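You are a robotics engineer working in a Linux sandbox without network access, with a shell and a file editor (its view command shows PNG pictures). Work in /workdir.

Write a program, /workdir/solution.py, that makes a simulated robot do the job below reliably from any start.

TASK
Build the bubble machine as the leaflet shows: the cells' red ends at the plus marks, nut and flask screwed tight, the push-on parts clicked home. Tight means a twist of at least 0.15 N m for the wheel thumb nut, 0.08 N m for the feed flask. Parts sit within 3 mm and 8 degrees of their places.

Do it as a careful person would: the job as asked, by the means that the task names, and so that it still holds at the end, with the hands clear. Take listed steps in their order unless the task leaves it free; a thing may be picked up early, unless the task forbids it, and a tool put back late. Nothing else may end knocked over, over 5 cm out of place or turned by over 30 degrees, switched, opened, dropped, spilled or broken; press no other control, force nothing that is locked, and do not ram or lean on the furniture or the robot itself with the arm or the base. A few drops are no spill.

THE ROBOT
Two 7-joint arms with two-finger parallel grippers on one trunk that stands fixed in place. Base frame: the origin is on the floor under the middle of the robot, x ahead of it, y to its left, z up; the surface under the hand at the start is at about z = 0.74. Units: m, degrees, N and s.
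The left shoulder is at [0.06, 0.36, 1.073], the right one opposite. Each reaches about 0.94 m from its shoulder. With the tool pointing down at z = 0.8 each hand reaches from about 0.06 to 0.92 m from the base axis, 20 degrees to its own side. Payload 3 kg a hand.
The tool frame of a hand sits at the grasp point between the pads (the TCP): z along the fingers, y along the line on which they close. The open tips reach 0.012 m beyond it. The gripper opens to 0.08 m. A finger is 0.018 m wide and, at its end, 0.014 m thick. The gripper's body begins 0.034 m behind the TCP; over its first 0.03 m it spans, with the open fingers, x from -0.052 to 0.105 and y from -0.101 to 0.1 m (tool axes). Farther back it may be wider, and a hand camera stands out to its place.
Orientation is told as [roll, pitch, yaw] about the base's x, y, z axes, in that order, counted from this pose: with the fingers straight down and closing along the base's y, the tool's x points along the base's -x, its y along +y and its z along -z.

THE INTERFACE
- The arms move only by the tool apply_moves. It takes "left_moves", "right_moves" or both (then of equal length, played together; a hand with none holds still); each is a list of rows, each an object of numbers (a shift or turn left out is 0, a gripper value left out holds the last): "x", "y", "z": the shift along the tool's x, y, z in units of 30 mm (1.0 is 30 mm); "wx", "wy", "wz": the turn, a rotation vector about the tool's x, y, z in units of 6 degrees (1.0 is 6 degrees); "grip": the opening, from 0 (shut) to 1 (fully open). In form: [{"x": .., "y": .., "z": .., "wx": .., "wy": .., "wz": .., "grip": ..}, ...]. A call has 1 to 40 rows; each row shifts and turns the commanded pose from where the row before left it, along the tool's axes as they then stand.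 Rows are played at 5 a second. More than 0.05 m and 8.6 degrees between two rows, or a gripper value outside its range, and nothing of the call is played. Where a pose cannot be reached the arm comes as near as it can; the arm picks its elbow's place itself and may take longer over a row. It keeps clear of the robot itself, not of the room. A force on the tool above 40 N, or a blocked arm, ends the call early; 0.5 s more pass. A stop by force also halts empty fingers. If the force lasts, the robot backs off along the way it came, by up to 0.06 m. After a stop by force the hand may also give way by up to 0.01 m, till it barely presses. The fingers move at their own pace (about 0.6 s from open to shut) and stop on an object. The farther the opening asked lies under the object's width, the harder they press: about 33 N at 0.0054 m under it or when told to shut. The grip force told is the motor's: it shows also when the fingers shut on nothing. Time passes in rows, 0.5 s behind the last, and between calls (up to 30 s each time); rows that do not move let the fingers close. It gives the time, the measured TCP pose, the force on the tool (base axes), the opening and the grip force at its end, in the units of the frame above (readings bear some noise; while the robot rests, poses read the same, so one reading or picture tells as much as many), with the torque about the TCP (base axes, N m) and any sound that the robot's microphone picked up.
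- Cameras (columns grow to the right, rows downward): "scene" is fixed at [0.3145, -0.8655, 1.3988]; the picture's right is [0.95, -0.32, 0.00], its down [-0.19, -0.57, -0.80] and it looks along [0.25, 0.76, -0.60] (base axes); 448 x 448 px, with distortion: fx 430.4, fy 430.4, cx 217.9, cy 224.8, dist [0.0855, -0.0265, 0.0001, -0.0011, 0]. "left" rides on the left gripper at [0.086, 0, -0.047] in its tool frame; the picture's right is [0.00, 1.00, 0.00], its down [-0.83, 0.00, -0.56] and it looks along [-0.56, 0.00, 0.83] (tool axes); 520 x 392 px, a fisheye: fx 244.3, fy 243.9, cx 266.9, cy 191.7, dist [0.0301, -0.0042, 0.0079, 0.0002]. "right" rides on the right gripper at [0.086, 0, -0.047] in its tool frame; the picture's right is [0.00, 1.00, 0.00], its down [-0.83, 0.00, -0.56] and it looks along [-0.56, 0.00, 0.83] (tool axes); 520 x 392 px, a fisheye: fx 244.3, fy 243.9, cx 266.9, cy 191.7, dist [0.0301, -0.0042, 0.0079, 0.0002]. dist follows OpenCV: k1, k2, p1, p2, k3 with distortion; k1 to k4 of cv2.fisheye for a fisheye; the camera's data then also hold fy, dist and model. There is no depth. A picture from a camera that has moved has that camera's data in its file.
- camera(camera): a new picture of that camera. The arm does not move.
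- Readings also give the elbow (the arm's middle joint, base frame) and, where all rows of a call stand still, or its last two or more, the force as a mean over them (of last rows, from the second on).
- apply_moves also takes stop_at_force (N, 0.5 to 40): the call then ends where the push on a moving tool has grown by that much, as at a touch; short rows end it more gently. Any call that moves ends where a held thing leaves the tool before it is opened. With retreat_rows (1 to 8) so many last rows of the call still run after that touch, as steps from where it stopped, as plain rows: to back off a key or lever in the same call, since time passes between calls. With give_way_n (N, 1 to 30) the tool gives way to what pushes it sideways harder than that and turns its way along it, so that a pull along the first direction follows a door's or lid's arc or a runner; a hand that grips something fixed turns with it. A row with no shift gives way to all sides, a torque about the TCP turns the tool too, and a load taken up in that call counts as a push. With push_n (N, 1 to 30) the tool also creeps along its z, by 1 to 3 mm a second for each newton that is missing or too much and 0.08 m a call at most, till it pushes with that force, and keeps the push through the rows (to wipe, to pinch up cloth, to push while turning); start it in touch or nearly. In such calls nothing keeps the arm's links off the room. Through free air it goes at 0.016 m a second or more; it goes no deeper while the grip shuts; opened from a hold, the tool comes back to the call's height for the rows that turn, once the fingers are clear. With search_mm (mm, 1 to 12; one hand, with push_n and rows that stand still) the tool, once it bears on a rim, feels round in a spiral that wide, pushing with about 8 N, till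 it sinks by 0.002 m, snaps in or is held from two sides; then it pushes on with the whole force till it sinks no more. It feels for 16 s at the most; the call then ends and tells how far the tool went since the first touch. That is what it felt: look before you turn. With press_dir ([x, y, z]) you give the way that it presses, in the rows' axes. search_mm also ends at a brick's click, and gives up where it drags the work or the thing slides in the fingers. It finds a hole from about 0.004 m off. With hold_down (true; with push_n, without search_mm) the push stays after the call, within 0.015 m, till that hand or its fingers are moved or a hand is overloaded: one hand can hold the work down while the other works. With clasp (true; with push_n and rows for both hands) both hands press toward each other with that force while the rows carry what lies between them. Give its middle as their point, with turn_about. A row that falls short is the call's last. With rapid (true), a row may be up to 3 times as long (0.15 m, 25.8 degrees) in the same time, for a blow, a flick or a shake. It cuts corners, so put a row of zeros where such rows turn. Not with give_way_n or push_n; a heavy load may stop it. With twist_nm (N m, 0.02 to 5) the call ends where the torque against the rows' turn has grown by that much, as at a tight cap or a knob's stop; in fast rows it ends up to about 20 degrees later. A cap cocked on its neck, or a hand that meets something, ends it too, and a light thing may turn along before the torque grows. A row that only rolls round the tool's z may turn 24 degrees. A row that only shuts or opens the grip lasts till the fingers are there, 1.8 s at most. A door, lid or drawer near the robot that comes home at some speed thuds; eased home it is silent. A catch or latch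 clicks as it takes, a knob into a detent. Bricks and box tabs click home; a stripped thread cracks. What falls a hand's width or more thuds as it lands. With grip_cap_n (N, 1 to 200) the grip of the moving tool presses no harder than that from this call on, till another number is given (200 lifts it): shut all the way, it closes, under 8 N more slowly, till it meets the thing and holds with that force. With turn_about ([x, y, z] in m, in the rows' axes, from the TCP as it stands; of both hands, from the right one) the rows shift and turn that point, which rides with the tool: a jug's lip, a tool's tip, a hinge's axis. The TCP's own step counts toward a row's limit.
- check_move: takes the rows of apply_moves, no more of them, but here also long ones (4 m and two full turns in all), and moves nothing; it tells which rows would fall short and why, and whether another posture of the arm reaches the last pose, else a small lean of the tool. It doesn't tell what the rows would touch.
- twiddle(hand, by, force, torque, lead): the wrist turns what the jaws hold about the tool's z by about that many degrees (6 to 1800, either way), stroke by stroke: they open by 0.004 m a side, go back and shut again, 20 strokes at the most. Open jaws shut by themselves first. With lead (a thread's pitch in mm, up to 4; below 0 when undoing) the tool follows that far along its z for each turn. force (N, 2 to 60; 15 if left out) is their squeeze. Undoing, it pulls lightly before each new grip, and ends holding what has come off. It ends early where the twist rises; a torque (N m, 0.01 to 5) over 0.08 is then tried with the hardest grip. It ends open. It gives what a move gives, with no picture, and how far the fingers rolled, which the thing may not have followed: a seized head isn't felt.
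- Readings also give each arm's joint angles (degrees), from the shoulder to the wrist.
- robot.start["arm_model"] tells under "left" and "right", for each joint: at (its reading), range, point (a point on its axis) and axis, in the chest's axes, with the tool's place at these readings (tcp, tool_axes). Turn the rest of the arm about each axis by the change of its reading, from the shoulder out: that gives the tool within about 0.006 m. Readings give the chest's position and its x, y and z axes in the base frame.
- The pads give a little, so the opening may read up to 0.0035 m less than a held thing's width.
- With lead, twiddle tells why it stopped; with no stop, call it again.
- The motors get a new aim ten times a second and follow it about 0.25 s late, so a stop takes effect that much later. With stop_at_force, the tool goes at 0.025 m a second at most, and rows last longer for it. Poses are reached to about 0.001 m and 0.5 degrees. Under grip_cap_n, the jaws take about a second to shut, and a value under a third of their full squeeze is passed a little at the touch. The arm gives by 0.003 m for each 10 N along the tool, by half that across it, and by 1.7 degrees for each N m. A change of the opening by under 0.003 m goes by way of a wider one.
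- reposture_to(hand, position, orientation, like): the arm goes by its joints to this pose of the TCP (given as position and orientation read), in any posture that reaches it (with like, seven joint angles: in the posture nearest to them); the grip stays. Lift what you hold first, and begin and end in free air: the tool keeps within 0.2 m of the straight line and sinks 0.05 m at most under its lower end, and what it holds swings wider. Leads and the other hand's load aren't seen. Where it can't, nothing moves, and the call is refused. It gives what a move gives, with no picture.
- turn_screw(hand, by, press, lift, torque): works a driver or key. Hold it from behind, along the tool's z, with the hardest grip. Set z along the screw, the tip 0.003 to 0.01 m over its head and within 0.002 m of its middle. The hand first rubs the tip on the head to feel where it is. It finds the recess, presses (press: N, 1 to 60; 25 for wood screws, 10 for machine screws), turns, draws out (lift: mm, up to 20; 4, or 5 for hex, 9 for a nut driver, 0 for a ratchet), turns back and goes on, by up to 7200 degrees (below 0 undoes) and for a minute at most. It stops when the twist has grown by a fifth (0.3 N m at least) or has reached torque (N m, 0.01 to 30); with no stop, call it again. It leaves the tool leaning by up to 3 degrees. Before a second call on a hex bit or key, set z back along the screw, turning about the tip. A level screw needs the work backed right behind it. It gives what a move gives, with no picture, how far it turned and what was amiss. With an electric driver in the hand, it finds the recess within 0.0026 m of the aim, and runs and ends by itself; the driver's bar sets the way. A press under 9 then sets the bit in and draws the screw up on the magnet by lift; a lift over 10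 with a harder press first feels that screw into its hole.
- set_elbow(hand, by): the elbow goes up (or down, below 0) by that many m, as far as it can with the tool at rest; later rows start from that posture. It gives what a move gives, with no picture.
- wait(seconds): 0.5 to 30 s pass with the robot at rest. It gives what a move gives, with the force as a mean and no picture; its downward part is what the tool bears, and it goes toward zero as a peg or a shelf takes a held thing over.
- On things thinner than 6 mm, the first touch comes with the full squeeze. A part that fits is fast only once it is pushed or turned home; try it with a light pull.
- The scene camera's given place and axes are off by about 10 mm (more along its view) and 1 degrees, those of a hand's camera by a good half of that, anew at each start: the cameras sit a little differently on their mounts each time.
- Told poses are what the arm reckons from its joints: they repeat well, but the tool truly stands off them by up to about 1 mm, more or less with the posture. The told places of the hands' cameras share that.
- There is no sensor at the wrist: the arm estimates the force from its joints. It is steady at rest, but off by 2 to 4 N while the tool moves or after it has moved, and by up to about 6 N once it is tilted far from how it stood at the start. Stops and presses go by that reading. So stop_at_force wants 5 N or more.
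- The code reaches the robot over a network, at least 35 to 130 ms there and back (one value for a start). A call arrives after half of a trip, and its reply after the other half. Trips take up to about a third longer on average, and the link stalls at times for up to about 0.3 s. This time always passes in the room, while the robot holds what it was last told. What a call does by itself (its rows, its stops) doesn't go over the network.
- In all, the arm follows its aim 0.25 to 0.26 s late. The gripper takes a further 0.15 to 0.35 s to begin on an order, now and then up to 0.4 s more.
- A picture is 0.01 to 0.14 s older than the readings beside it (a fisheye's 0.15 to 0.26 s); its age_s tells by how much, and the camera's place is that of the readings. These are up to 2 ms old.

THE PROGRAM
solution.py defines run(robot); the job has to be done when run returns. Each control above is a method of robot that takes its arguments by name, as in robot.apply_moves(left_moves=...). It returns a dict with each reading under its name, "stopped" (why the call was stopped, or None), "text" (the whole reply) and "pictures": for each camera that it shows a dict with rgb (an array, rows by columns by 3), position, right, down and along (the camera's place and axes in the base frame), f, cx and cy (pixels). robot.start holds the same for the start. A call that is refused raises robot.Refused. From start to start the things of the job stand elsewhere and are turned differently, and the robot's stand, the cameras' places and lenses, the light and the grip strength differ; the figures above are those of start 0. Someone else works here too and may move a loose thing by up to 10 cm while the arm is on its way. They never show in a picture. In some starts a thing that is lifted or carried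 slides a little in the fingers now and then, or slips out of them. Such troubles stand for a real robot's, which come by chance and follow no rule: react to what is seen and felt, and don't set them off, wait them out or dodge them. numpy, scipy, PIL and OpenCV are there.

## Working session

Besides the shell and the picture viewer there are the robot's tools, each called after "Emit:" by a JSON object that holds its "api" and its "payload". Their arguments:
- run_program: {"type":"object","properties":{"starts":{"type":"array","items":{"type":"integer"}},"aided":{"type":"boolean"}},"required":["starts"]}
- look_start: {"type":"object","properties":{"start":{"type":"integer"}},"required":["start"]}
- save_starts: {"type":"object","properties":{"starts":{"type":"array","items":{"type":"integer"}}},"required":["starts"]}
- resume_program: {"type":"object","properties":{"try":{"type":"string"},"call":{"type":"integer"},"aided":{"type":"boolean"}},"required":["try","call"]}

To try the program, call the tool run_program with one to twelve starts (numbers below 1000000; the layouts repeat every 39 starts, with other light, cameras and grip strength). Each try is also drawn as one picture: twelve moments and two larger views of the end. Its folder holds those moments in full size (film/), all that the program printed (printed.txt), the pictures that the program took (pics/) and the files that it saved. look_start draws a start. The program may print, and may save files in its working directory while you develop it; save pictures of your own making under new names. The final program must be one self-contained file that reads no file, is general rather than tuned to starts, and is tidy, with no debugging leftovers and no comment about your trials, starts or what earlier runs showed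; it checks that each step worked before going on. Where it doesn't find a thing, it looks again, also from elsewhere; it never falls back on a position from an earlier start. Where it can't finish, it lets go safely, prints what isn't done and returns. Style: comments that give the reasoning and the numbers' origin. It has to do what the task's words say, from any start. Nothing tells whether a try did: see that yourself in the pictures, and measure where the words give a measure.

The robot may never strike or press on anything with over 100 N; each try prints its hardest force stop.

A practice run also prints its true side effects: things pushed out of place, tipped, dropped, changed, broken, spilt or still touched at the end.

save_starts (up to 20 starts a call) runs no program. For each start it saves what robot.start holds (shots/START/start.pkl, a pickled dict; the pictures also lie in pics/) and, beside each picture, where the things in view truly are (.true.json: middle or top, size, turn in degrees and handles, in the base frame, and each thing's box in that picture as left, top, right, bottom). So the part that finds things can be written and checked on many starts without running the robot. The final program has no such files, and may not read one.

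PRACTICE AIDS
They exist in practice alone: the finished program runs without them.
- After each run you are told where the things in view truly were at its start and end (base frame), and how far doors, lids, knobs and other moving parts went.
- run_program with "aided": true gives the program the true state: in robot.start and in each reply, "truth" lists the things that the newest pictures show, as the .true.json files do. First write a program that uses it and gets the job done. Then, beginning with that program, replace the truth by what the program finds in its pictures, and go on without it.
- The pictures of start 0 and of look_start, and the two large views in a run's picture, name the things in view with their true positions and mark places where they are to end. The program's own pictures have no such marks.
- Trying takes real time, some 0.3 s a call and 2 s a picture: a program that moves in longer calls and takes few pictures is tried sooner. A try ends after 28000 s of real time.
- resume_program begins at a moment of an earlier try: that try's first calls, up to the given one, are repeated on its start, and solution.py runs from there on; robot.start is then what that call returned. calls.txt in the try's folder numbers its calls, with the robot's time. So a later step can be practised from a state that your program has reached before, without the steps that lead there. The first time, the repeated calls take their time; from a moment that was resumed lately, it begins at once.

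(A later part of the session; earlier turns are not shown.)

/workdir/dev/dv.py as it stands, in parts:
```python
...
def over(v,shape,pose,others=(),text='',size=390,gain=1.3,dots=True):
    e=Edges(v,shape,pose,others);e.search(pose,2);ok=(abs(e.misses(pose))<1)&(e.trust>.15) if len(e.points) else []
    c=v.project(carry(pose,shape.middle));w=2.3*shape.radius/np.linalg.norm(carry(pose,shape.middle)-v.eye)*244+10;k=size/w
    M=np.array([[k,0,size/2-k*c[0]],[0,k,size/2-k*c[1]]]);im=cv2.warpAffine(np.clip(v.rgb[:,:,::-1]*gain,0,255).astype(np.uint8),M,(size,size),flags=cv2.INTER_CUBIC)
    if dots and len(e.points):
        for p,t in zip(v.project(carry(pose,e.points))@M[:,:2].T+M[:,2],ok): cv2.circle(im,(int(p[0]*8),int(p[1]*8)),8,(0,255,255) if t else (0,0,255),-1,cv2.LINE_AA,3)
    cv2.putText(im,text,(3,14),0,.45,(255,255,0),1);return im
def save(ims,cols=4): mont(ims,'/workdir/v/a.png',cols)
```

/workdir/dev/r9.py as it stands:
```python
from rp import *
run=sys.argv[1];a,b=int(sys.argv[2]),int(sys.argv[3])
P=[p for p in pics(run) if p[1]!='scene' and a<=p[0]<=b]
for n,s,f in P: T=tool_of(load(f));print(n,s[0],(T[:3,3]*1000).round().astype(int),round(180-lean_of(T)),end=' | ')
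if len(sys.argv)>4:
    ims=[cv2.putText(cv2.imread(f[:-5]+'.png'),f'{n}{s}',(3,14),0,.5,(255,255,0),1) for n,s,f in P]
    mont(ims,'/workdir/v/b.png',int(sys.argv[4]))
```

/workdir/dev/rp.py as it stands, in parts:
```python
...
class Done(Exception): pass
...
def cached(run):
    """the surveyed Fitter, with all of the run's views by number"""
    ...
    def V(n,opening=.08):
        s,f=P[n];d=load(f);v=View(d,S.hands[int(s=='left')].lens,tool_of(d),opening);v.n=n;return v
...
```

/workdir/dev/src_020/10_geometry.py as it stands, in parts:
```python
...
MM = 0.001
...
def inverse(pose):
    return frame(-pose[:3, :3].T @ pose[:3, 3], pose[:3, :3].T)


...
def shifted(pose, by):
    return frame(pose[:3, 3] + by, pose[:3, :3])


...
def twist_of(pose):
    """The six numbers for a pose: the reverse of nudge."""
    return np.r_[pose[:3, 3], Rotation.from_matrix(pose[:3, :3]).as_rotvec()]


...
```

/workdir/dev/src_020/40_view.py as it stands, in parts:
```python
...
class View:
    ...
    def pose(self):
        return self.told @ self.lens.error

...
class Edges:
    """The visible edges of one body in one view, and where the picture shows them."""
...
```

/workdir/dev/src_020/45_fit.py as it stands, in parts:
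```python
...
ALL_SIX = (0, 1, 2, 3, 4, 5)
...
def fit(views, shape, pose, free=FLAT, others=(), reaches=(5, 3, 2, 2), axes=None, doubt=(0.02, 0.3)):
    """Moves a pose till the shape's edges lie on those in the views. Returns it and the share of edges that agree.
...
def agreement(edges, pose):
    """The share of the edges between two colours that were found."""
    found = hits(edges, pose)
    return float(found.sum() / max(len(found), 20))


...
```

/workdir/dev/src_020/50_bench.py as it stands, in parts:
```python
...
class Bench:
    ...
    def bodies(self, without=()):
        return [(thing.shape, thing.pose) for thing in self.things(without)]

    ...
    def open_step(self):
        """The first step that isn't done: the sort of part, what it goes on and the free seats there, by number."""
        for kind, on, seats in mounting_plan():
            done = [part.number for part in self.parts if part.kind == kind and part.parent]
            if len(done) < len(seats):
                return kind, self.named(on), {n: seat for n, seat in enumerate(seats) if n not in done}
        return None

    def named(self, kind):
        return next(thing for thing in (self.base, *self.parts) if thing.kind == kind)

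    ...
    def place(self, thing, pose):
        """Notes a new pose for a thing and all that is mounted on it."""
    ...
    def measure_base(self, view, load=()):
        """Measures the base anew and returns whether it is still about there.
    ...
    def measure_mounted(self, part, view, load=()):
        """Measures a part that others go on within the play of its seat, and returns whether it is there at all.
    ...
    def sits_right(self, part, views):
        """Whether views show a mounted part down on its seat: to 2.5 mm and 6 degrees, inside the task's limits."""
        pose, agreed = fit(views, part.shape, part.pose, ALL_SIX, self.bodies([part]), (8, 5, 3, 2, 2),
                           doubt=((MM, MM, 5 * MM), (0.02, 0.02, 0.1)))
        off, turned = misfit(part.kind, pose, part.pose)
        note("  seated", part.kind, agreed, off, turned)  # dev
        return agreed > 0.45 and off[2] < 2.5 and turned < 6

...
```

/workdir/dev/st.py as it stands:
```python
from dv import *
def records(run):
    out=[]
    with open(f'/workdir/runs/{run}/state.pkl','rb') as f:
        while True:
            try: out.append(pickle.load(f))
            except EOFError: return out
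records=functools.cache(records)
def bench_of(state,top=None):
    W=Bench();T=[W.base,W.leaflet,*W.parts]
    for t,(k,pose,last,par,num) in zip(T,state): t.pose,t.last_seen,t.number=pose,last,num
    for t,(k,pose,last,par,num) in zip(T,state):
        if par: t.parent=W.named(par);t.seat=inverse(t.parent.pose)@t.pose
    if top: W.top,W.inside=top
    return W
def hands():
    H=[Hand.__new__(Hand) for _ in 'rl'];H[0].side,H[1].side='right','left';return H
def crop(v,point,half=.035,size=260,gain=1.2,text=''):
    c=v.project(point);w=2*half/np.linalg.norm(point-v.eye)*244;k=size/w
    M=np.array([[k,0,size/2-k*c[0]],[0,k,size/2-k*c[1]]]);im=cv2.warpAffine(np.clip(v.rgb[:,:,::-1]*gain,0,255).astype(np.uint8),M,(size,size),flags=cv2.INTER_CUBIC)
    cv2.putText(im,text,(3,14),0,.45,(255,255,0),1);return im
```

View /workdir/v/a.png

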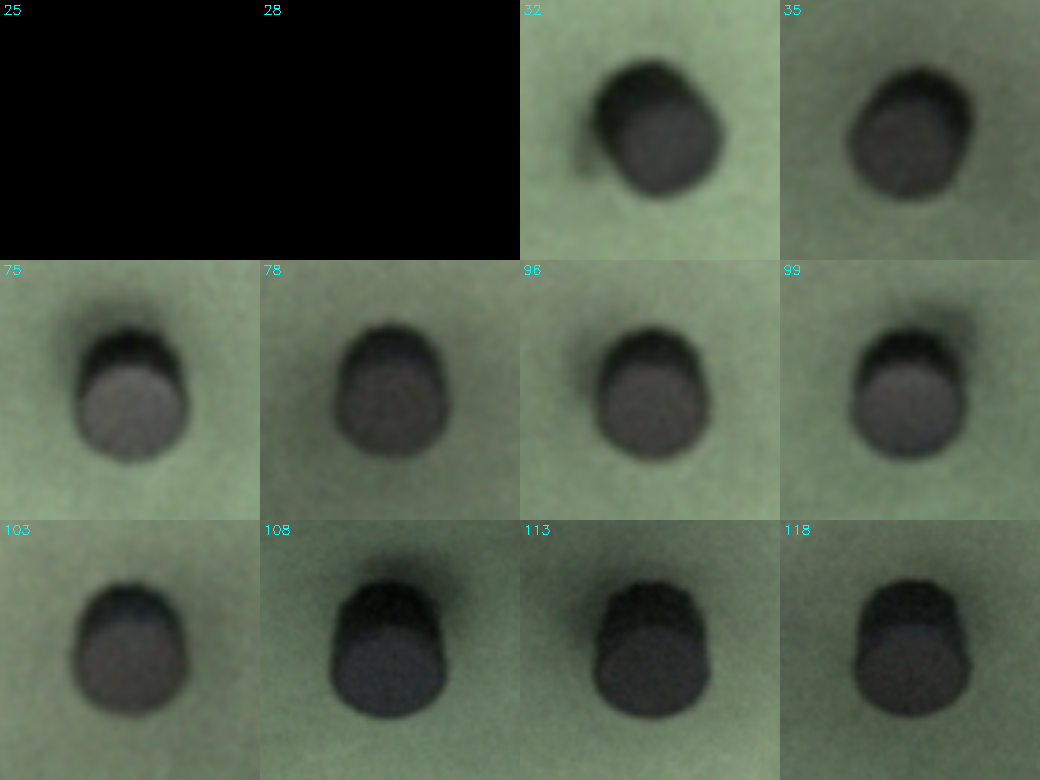

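```bash
cd /workdir/dev; python r9.py 020_start182 60 999; echo; echo; python r9.py 020_start203 470 999 4
```

```text
61 l [831 356 963] 0 | 65 l [596 355 962] 0 | 68 l [599 150 962] 0 | 73 l [570 261 798] 0 | 83 l [691 -21 799] 0 | 90 l [692 -21 817] 0 | 98 r [534  98 800] 0 | 107 r [ 658 -465  784] 0 | 115 r [ 660 -465  799] 0 | 124 r [693 -84 799] 0 | 131 r [693 -86 815] 0 | 137 l [546 -32 800] 0 | 147 l [691  43 800] 0 | 154 l [692  45 817] 0 | 160 r [608   0 801] 0 | 169 r [691 -52 805] 0 | 178 r [692 -52 822] 0 | 182 r [706 188 846] 38 | 193 r [ 719 -556  835] 37 | 202 l [864 135 842] 23 | 210 l [585  -9 830] 22 | 220 r [833 -67 800] 38 | 225 r [ 790 -106  944] 0 | 228 r [776 -70 944] 0 | 233 r [ 764 -153  890] 12 | 237 r [ 830 -134  870] 12 | 240 r [ 820 -131  890] 12 | 245 r [ 868 -159  800] 30 | 252 r [ 645 -495  790] 30 | 260 r [ 879 -331  803] 22 | 268 r [ 640 -668  791] 22 | 275 r [ 720 -555  862] 0 | 284 r [761 -51 844] 0 | 291 r [761 -52 860] 0 | 297 l [619 256 811] 0 | 306 l [760  22 812] 0 | 312 l [759  23 831] 0 | 316 l [850 369 810] 0 | 325 l [759  23 836] 0 | 331 l [759  23 855] 0 | 335 l [598 386 804] 15 | 344 l [ 586 -188  792] 15 | 354 r [ 584 -194  810] 0 | 362 r [ 761 -126  805] 0 | 369 r [ 763 -126  828] 0 | 375 l [809 185 835] 0 | 383 l [761  22 874] 0 | 389 l [759  23 856] 0 | 393 l [842 266 821] 15 | 401 l [598  63 797] 15 | 409 r [600  60 834] 0 | 418 r [ 762 -124  836] 0 | 424 r [ 762 -125  855] 0 | 428 r [ 762 -285  805] 0 | 436 r [761 -51 885] 0 | 443 r [761 -51 880] 0 | 447 r [ 567 -290  800] 0 | 455 r [732 -67 863] 0 | 461 r [733 -69 878] 0 | 466 r [ 645 -504  800] 0 | 474 r [760 -17 863] 0 | 480 r [760 -17 878] 1 | 484 r [ 694 -390  800] 0 | 493 r [791 -68 863] 0 | 499 r [791 -68 878] 0 | 503 r [ 643 -253  799] 0 | 511 r [761 -84 863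] 0 | 517 r [760 -85 878] 0 | 523 l [ 604 -134  798] 0 | 531 l [732 -34 863] 0 | 537 l [731 -35 877] 0 | 541 r [ 803 -165  941] 0 | 545 r [ 794 -130  944] 0 | 549 r [ 764 -153  889] 12 | 552 r [ 830 -133  890] 12 | 555 r [ 820 -132  889] 12 | 558 r [ 804 -167  944] 0 | 561 r [ 793 -131  944] 0 | 566 r [ 764 -153  890] 12 | 569 r [ 830 -134  890] 12 | 572 r [ 820 -131  890] 12 | 

476 r [527  42 882] 0 | 487 r [526  43 899] 1 | 493 l [776 407 799] 0 | 503 l [757 394 943] 0 | 506 l [727 350 943] 0 | 509 l [723 353 955] 12 | 514 l [717 353 854] 12 | 517 l [717 347 935] 12 | 521 l [683 360 811] 13 | 528 l [575 383 804] 56 | 534 l [586 388 941] 0 | 538 l [555 345 943] 0 | 542 l [589 362 849] 12 | 546 l [581 364 850] 12 | 550 l [583 357 849] 12 | 554 l [600 336 799] 0 | 563 l [540 -83 873] 0 | 569 l [539 -83 890] 0 | 573 l [687 258 835] 0 | 580 l [535 -30 913] 0 | 590 l [536 -30 940] 1 | 593 l [511  29 942] 0 | 596 l [504  38 942] 0 | 599 l [498  27 942] 0 | 
```

View /workdir/v/b.png

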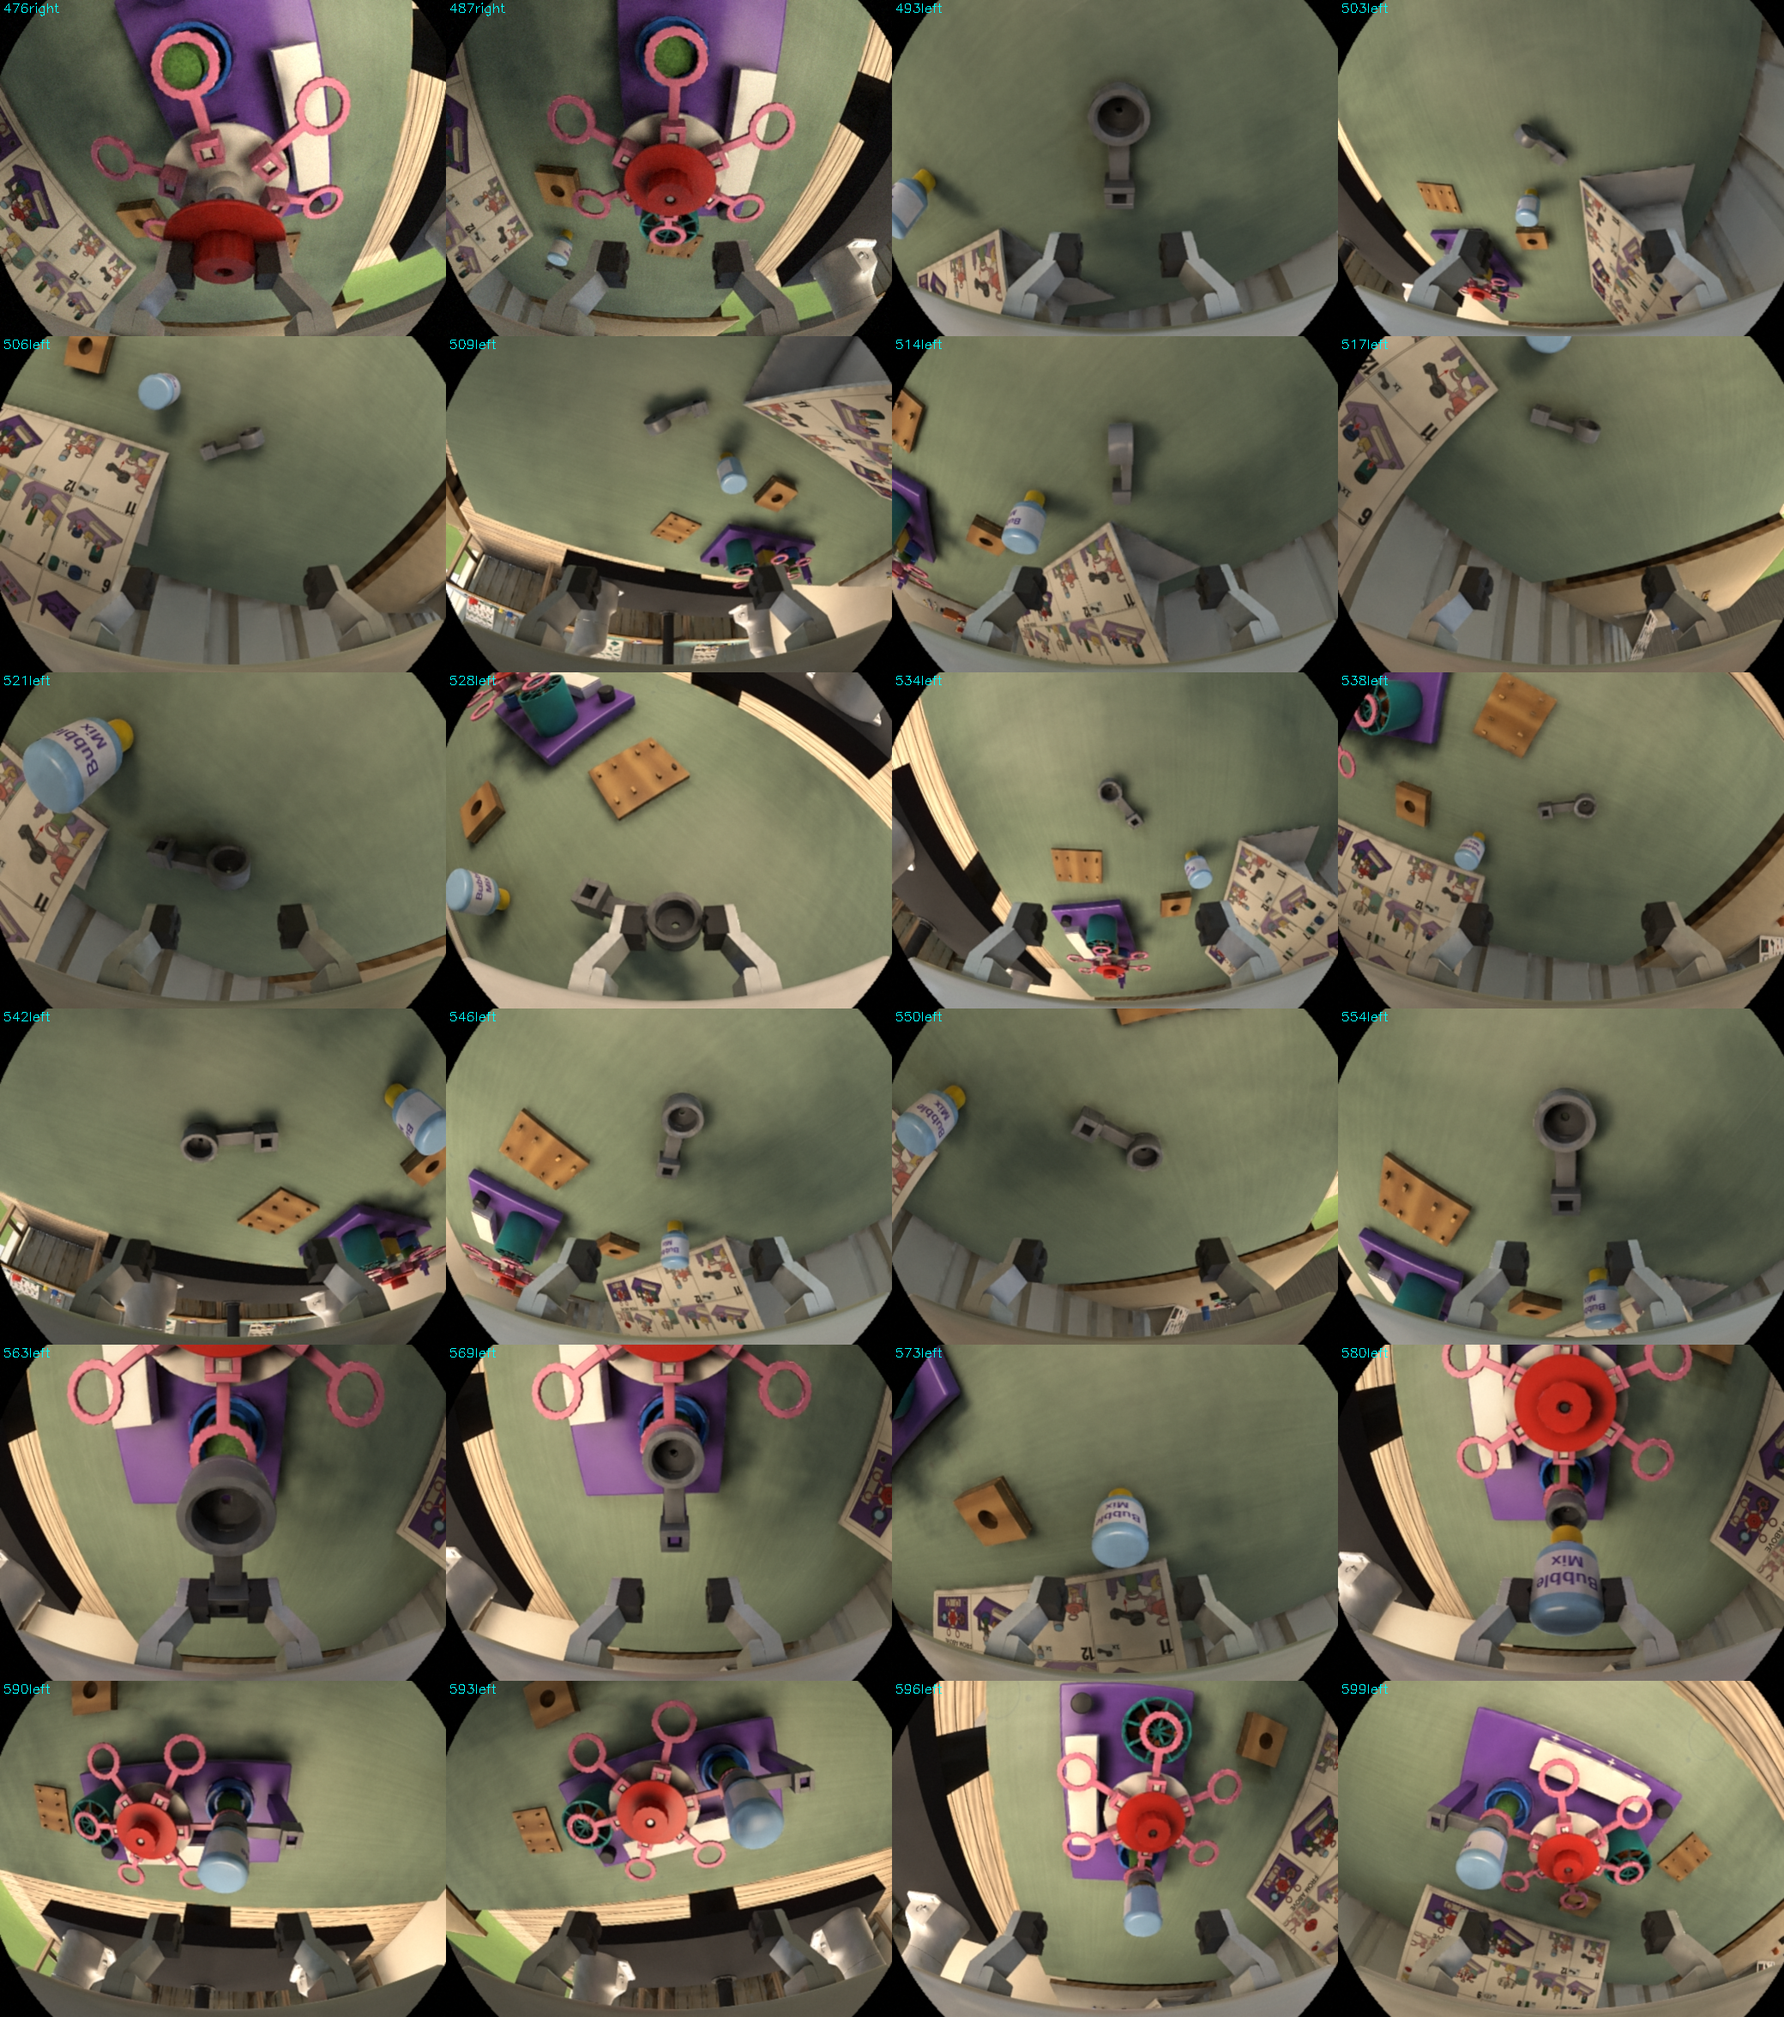

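```bash
cd /workdir/dev; cat > s2.py <<'EOF'
from rp import *
S=cached('020_start203');B=S.bench
while step:=B.open_step():
    kind,parent,seats=step;p=next(p for p in B.parts if p.kind==kind and p.parent is None);n=min(seats)
    p.parent,p.number=parent,n;B.place(p,parent.pose@seats[n])
G['note']=print
fl=B.named('flask');ims=[];vs=[]
for n in (590,593,596,599):
    v=S.V(n);B.measure_base(v);B.measure_mounted(B.named('hub'),v)
    if n==590: B.measure_mounted(B.named('arm'),v);print(B.sits_right(fl,[v]))
    e=Edges(v,fl.shape,fl.pose,B.bodies([fl]))
    print(n,B.agreement(fl,v),(~e.plain).sum(),B.agreement(B.named('arm'),v));vs.append(v)
    ims.append(over(v,fl.shape,fl.pose,B.bodies([fl]),str(n)))
print(B.sits_right(fl,vs[1:]))
save(ims)
EOF
python s2.py; python r9.py 020_start182 220 245 4 >/dev/null; cp ../v/b.png ../v/c.png;  python r9.py 020_start182 541 555 3 >/dev/null; sed -n 585,600p ../runs/020_start203/calls.txt | tr '\n' ';'; sed -n 520,547p ../runs/020_start203/calls.txt | tr '\n' ';'
```

```text
  base 0.8962962962962963 [-0.419  0.423  0.186  0.08  -0.174  2.232]
  parent hub 176.52000000000004 0.7226666666666667 [ -0.2    -0.295   0.     -0.005  -0.002 -29.71 ] -1.7022602388742902
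  parent arm 80.32000000000002 0.7225806451612903 [  0.028   0.971   0.      0.009   0.004 -52.595] 176.98651981744862
  seated flask 0.4244604316546763 [-0.257  2.458 -0.88 ] 0.9279653189728437
False
590 0.34782608695652173 140 0.8041958041958042
  base 0.907859078590786 [ 0.002  0.124  0.099 -0.044  0.003 -0.605]
  parent hub 177.60000000000002 0.7365728900255755 [ 0.101 -0.193 -0.    -0.    -0.    -0.003] -1.7024498976771556
593 0.1510791366906475 141 0.7769784172661871
  base 0.8625277161862528 [ 0.01  -0.385 -0.07  -0.014  0.252 -0.663]
  parent hub 180.02000000000004 0.7821522309711286 [ 0.061  0.332  0.     0.009 -0.002  6.631] -1.3225442361448858
596 0.06875 159 0.3170731707317073
  base 0.9075500770416025 [ 0.027 -0.146 -0.017  0.082 -0.072  0.76 ]
  parent hub 153.64000000000004 0.7869674185463659 [-0.094  0.217 -0.     0.    -0.    -1.402] -1.402855842347388
599 0.12751677852348994 149 0.48427672955974843
  seated flask 0.3890160183066362 [-2.467  0.926 -6.358] 0.5714145643917662
False
520 1229.3 s apply_moves;521 1231.0 s apply_moves;522 1232.7 s apply_moves;523 1238.4 s apply_moves;524 1239.6 s wait;525 1239.7 s camera;526 1241.4 s apply_moves;527 1243.0 s apply_moves;528 1244.6 s apply_moves;529 1285.4 s twiddle;530 1286.7 s apply_moves;531 1288.4 s apply_moves;532 1290.0 s apply_moves;533 1291.1 s wait;534 1291.3 s camera;535 1294.0 s apply_moves;536 1295.1 s wait;537 1295.3 s camera;538 1299.7 s apply_moves;539 1300.8 s wait;540 1301.0 s camera;541 1305.4 s apply_moves;542 1306.5 s wait;543 1306.7 s camera;544 1313.9 s apply_moves;545 1315.4 s apply_moves;546 1317.0 s apply_moves;547 1321.2 s apply_moves;
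```

View /workdir/v/a.png

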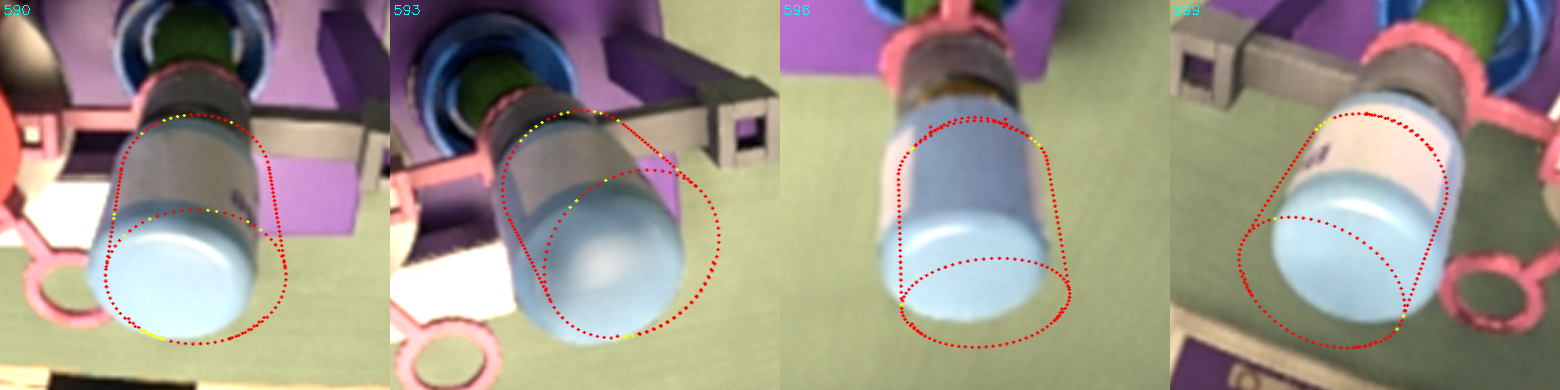

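View /workdir/v/c.png

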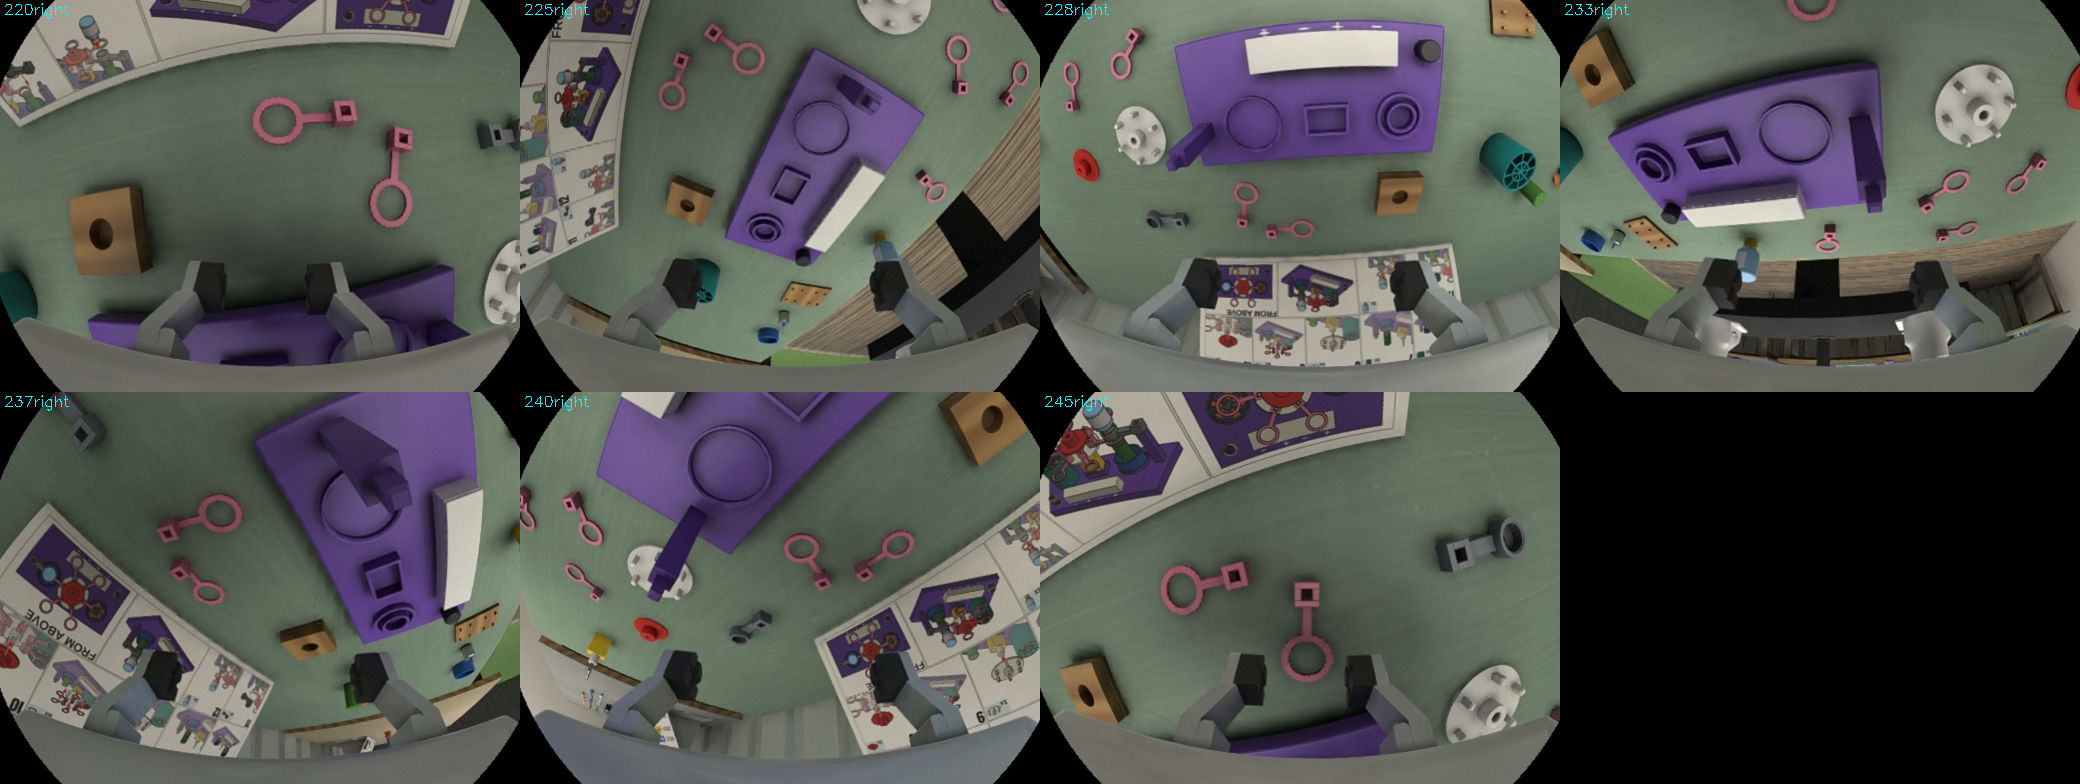

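```bash
cd /workdir/dev; cat > s3.py <<'EOF'
from rp import *
for run in sys.argv[1:]:
    S=cached(run);B=S.bench
    while step:=B.open_step():
        kind,parent,seats=step;p=next(p for p in B.parts if p.kind==kind and p.parent is None);n=min(seats)
        p.parent,p.number=parent,n;B.place(p,parent.pose@seats[n])
    fl,arm=B.named('flask'),B.named('arm');vs=[S.V(n) for n in S.ns[-4:]]
    for v in vs[1:]+vs[1:]: ok=B.measure_base(v)
    B.measure_mounted(B.named('hub'),v)
    pa,ag=fit(vs[1:],arm.shape,arm.pose,ALL_SIX,B.bodies([arm]),(8,5,3,2,2,2),doubt=(5*MM,.2))
    print(run,ok,'arm',round(ag,2),twist_of(inverse(arm.pose)@pa)*(1e3,1e3,1e3,57.3,57.3,57.3))
    best=max((fit(vs[1:],fl.shape,shifted(fl.pose,np.array(d)*MM),ALL_SIX,B.bodies([fl]),(12,8,5,3,2,2),doubt=(10*MM,.2)) for d in ((0,0,0),(0,0,-5),(3,0,-3),(-3,0,-3),(0,3,-3),(0,-3,-3))),key=lambda f:f[1])
    print('   flask',round(best[1],2),twist_of(inverse(fl.pose)@best[0])*(1e3,1e3,1e3,57.3,57.3,57.3),'on arm',twist_of(inverse(pa@fl.seat)@best[0])*(1e3,1e3,1e3,57.3,57.3,57.3),flush=True)
    if run.endswith('203'): save([over(v,fl.shape,best[0],B.bodies([fl]),str(v.n)) for v in vs]+[over(v,arm.shape,pa,[*B.bodies([arm,fl]),(fl.shape,best[0])],str(v.n)) for v in vs])
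EOF
(python s3.py 020_start205 020_start207 020_start199 > /tmp/oa 2>&1 &); python s3.py 020_start203 020_start200 020_start201; sleep 20; cat /tmp/oa; grep -n '"arm"\|"flask"' ../src/35_models.py ../src/37_kinds.py; grep -n '"arm": Shape' -A8 ../src/35_models.py
```

```text
020_start203 True arm 0.76 [-0.831 -0.155  0.404 -3.03   5.128  0.02 ]
   flask 0.88 [-0.523 -0.276 -5.079 -3.113  5.379  1.14 ] on arm [ 0.231 -0.184 -0.809 -0.133  0.222  1.122]
020_start200 True arm 0.75 [-0.276 -0.76  -0.696 -0.372  0.286 -0.33 ]
   flask 0.87 [ 0.104 -1.264 -0.781 -0.26  -0.341  3.047] on arm [ 0.362 -0.229  0.174  0.106 -0.638  3.375]
020_start201 True arm 0.83 [-0.426 -0.661 -0.461 -0.504  0.827 -0.561]
   flask 0.9 [-0.075 -1.437 -0.991 -0.652 -0.085  0.004] on arm [ 0.301 -0.297  0.221 -0.148 -0.915  0.561]
020_start205 True arm 0.78 [-0.767 -0.509 -0.807  0.158 -0.021 -0.791]
   flask 0.86 [-0.284 -1.453 -1.032 -0.471 -0.416  0.86 ] on arm [ 0.492 -0.21  -0.243 -0.626 -0.397  1.651]
020_start207 True arm 0.8 [-0.532 -0.375 -0.594 -0.337  0.44  -0.405]
   flask 0.94 [-0.001 -0.736 -0.923 -0.248 -0.455  0.386] on arm [ 0.503 -0.012  0.074  0.09  -0.897  0.789]
../src/35_models.py:71:    "arm": Shape(*square_tube("grey", (4.4, 4.4), (8.9, 8.9), 0, 15.8), block("grey", (8.9, 38), (-5.8, 5.8), (0, 7.7)),
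../src/35_models.py:74:    "flask": Shape(rod("yellow", 9, 0, 15.3),
../src/37_kinds.py:40:    "arm": Kind("feed arm", "grey", 360, (UPRIGHT, ON_END, (90, 96), (90, -96), UPSIDE_DOWN), (0, 0, 14.5), 17.8, 12,
../src/37_kinds.py:42:    "flask": Kind("feed flask", "sky", 0, (UPRIGHT, ON_SIDE, UPSIDE_DOWN), (0, 0, 50), 34, 12, lead=3, torque=0.11),
../src/37_kinds.py:123:            ("arm", "base", [seat(POST_AT, WHEEL_ROW, 92, 180)]),
../src/37_kinds.py:124:            ("flask", "arm", [seat(CUP_AT, 0, 4)])]
71:    "arm": Shape(*square_tube("grey", (4.4, 4.4), (8.9, 8.9), 0, 15.8), block("grey", (8.9, 38), (-5.8, 5.8), (0, 7.7)),
72-                 lathe("grey", [(2, 0), (14.7, 0), (14.7, 16), (10.5, 16), (10.5, 4), (2, 4)], CUP_AT)),
73-    # The label goes only part of the way round, so it is left out.
74-    "flask": Shape(rod("yellow", 9, 0, 15.3),
75-                   lathe("sky", [(0, 15.3), (10, 15.3), (15, 21), (17, 24), (17, 58.5), (15.5, 60), (0, 60)])),
76-    "stand": Shape(block("wood", (-28, 28), (-28, 28), (0, 18))),
77-    "rack": Shape(block("wood", (-40, 40), (-35, 35), (0, RACK_TOP)),
78-                  *[block("wood", (x - 1.5, x + 1.5), (y - 3, y + 3), (RACK_TOP, 10))
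79-                    for x in (-32, -14, 14, 32) for y in (-20, 20)]),
```

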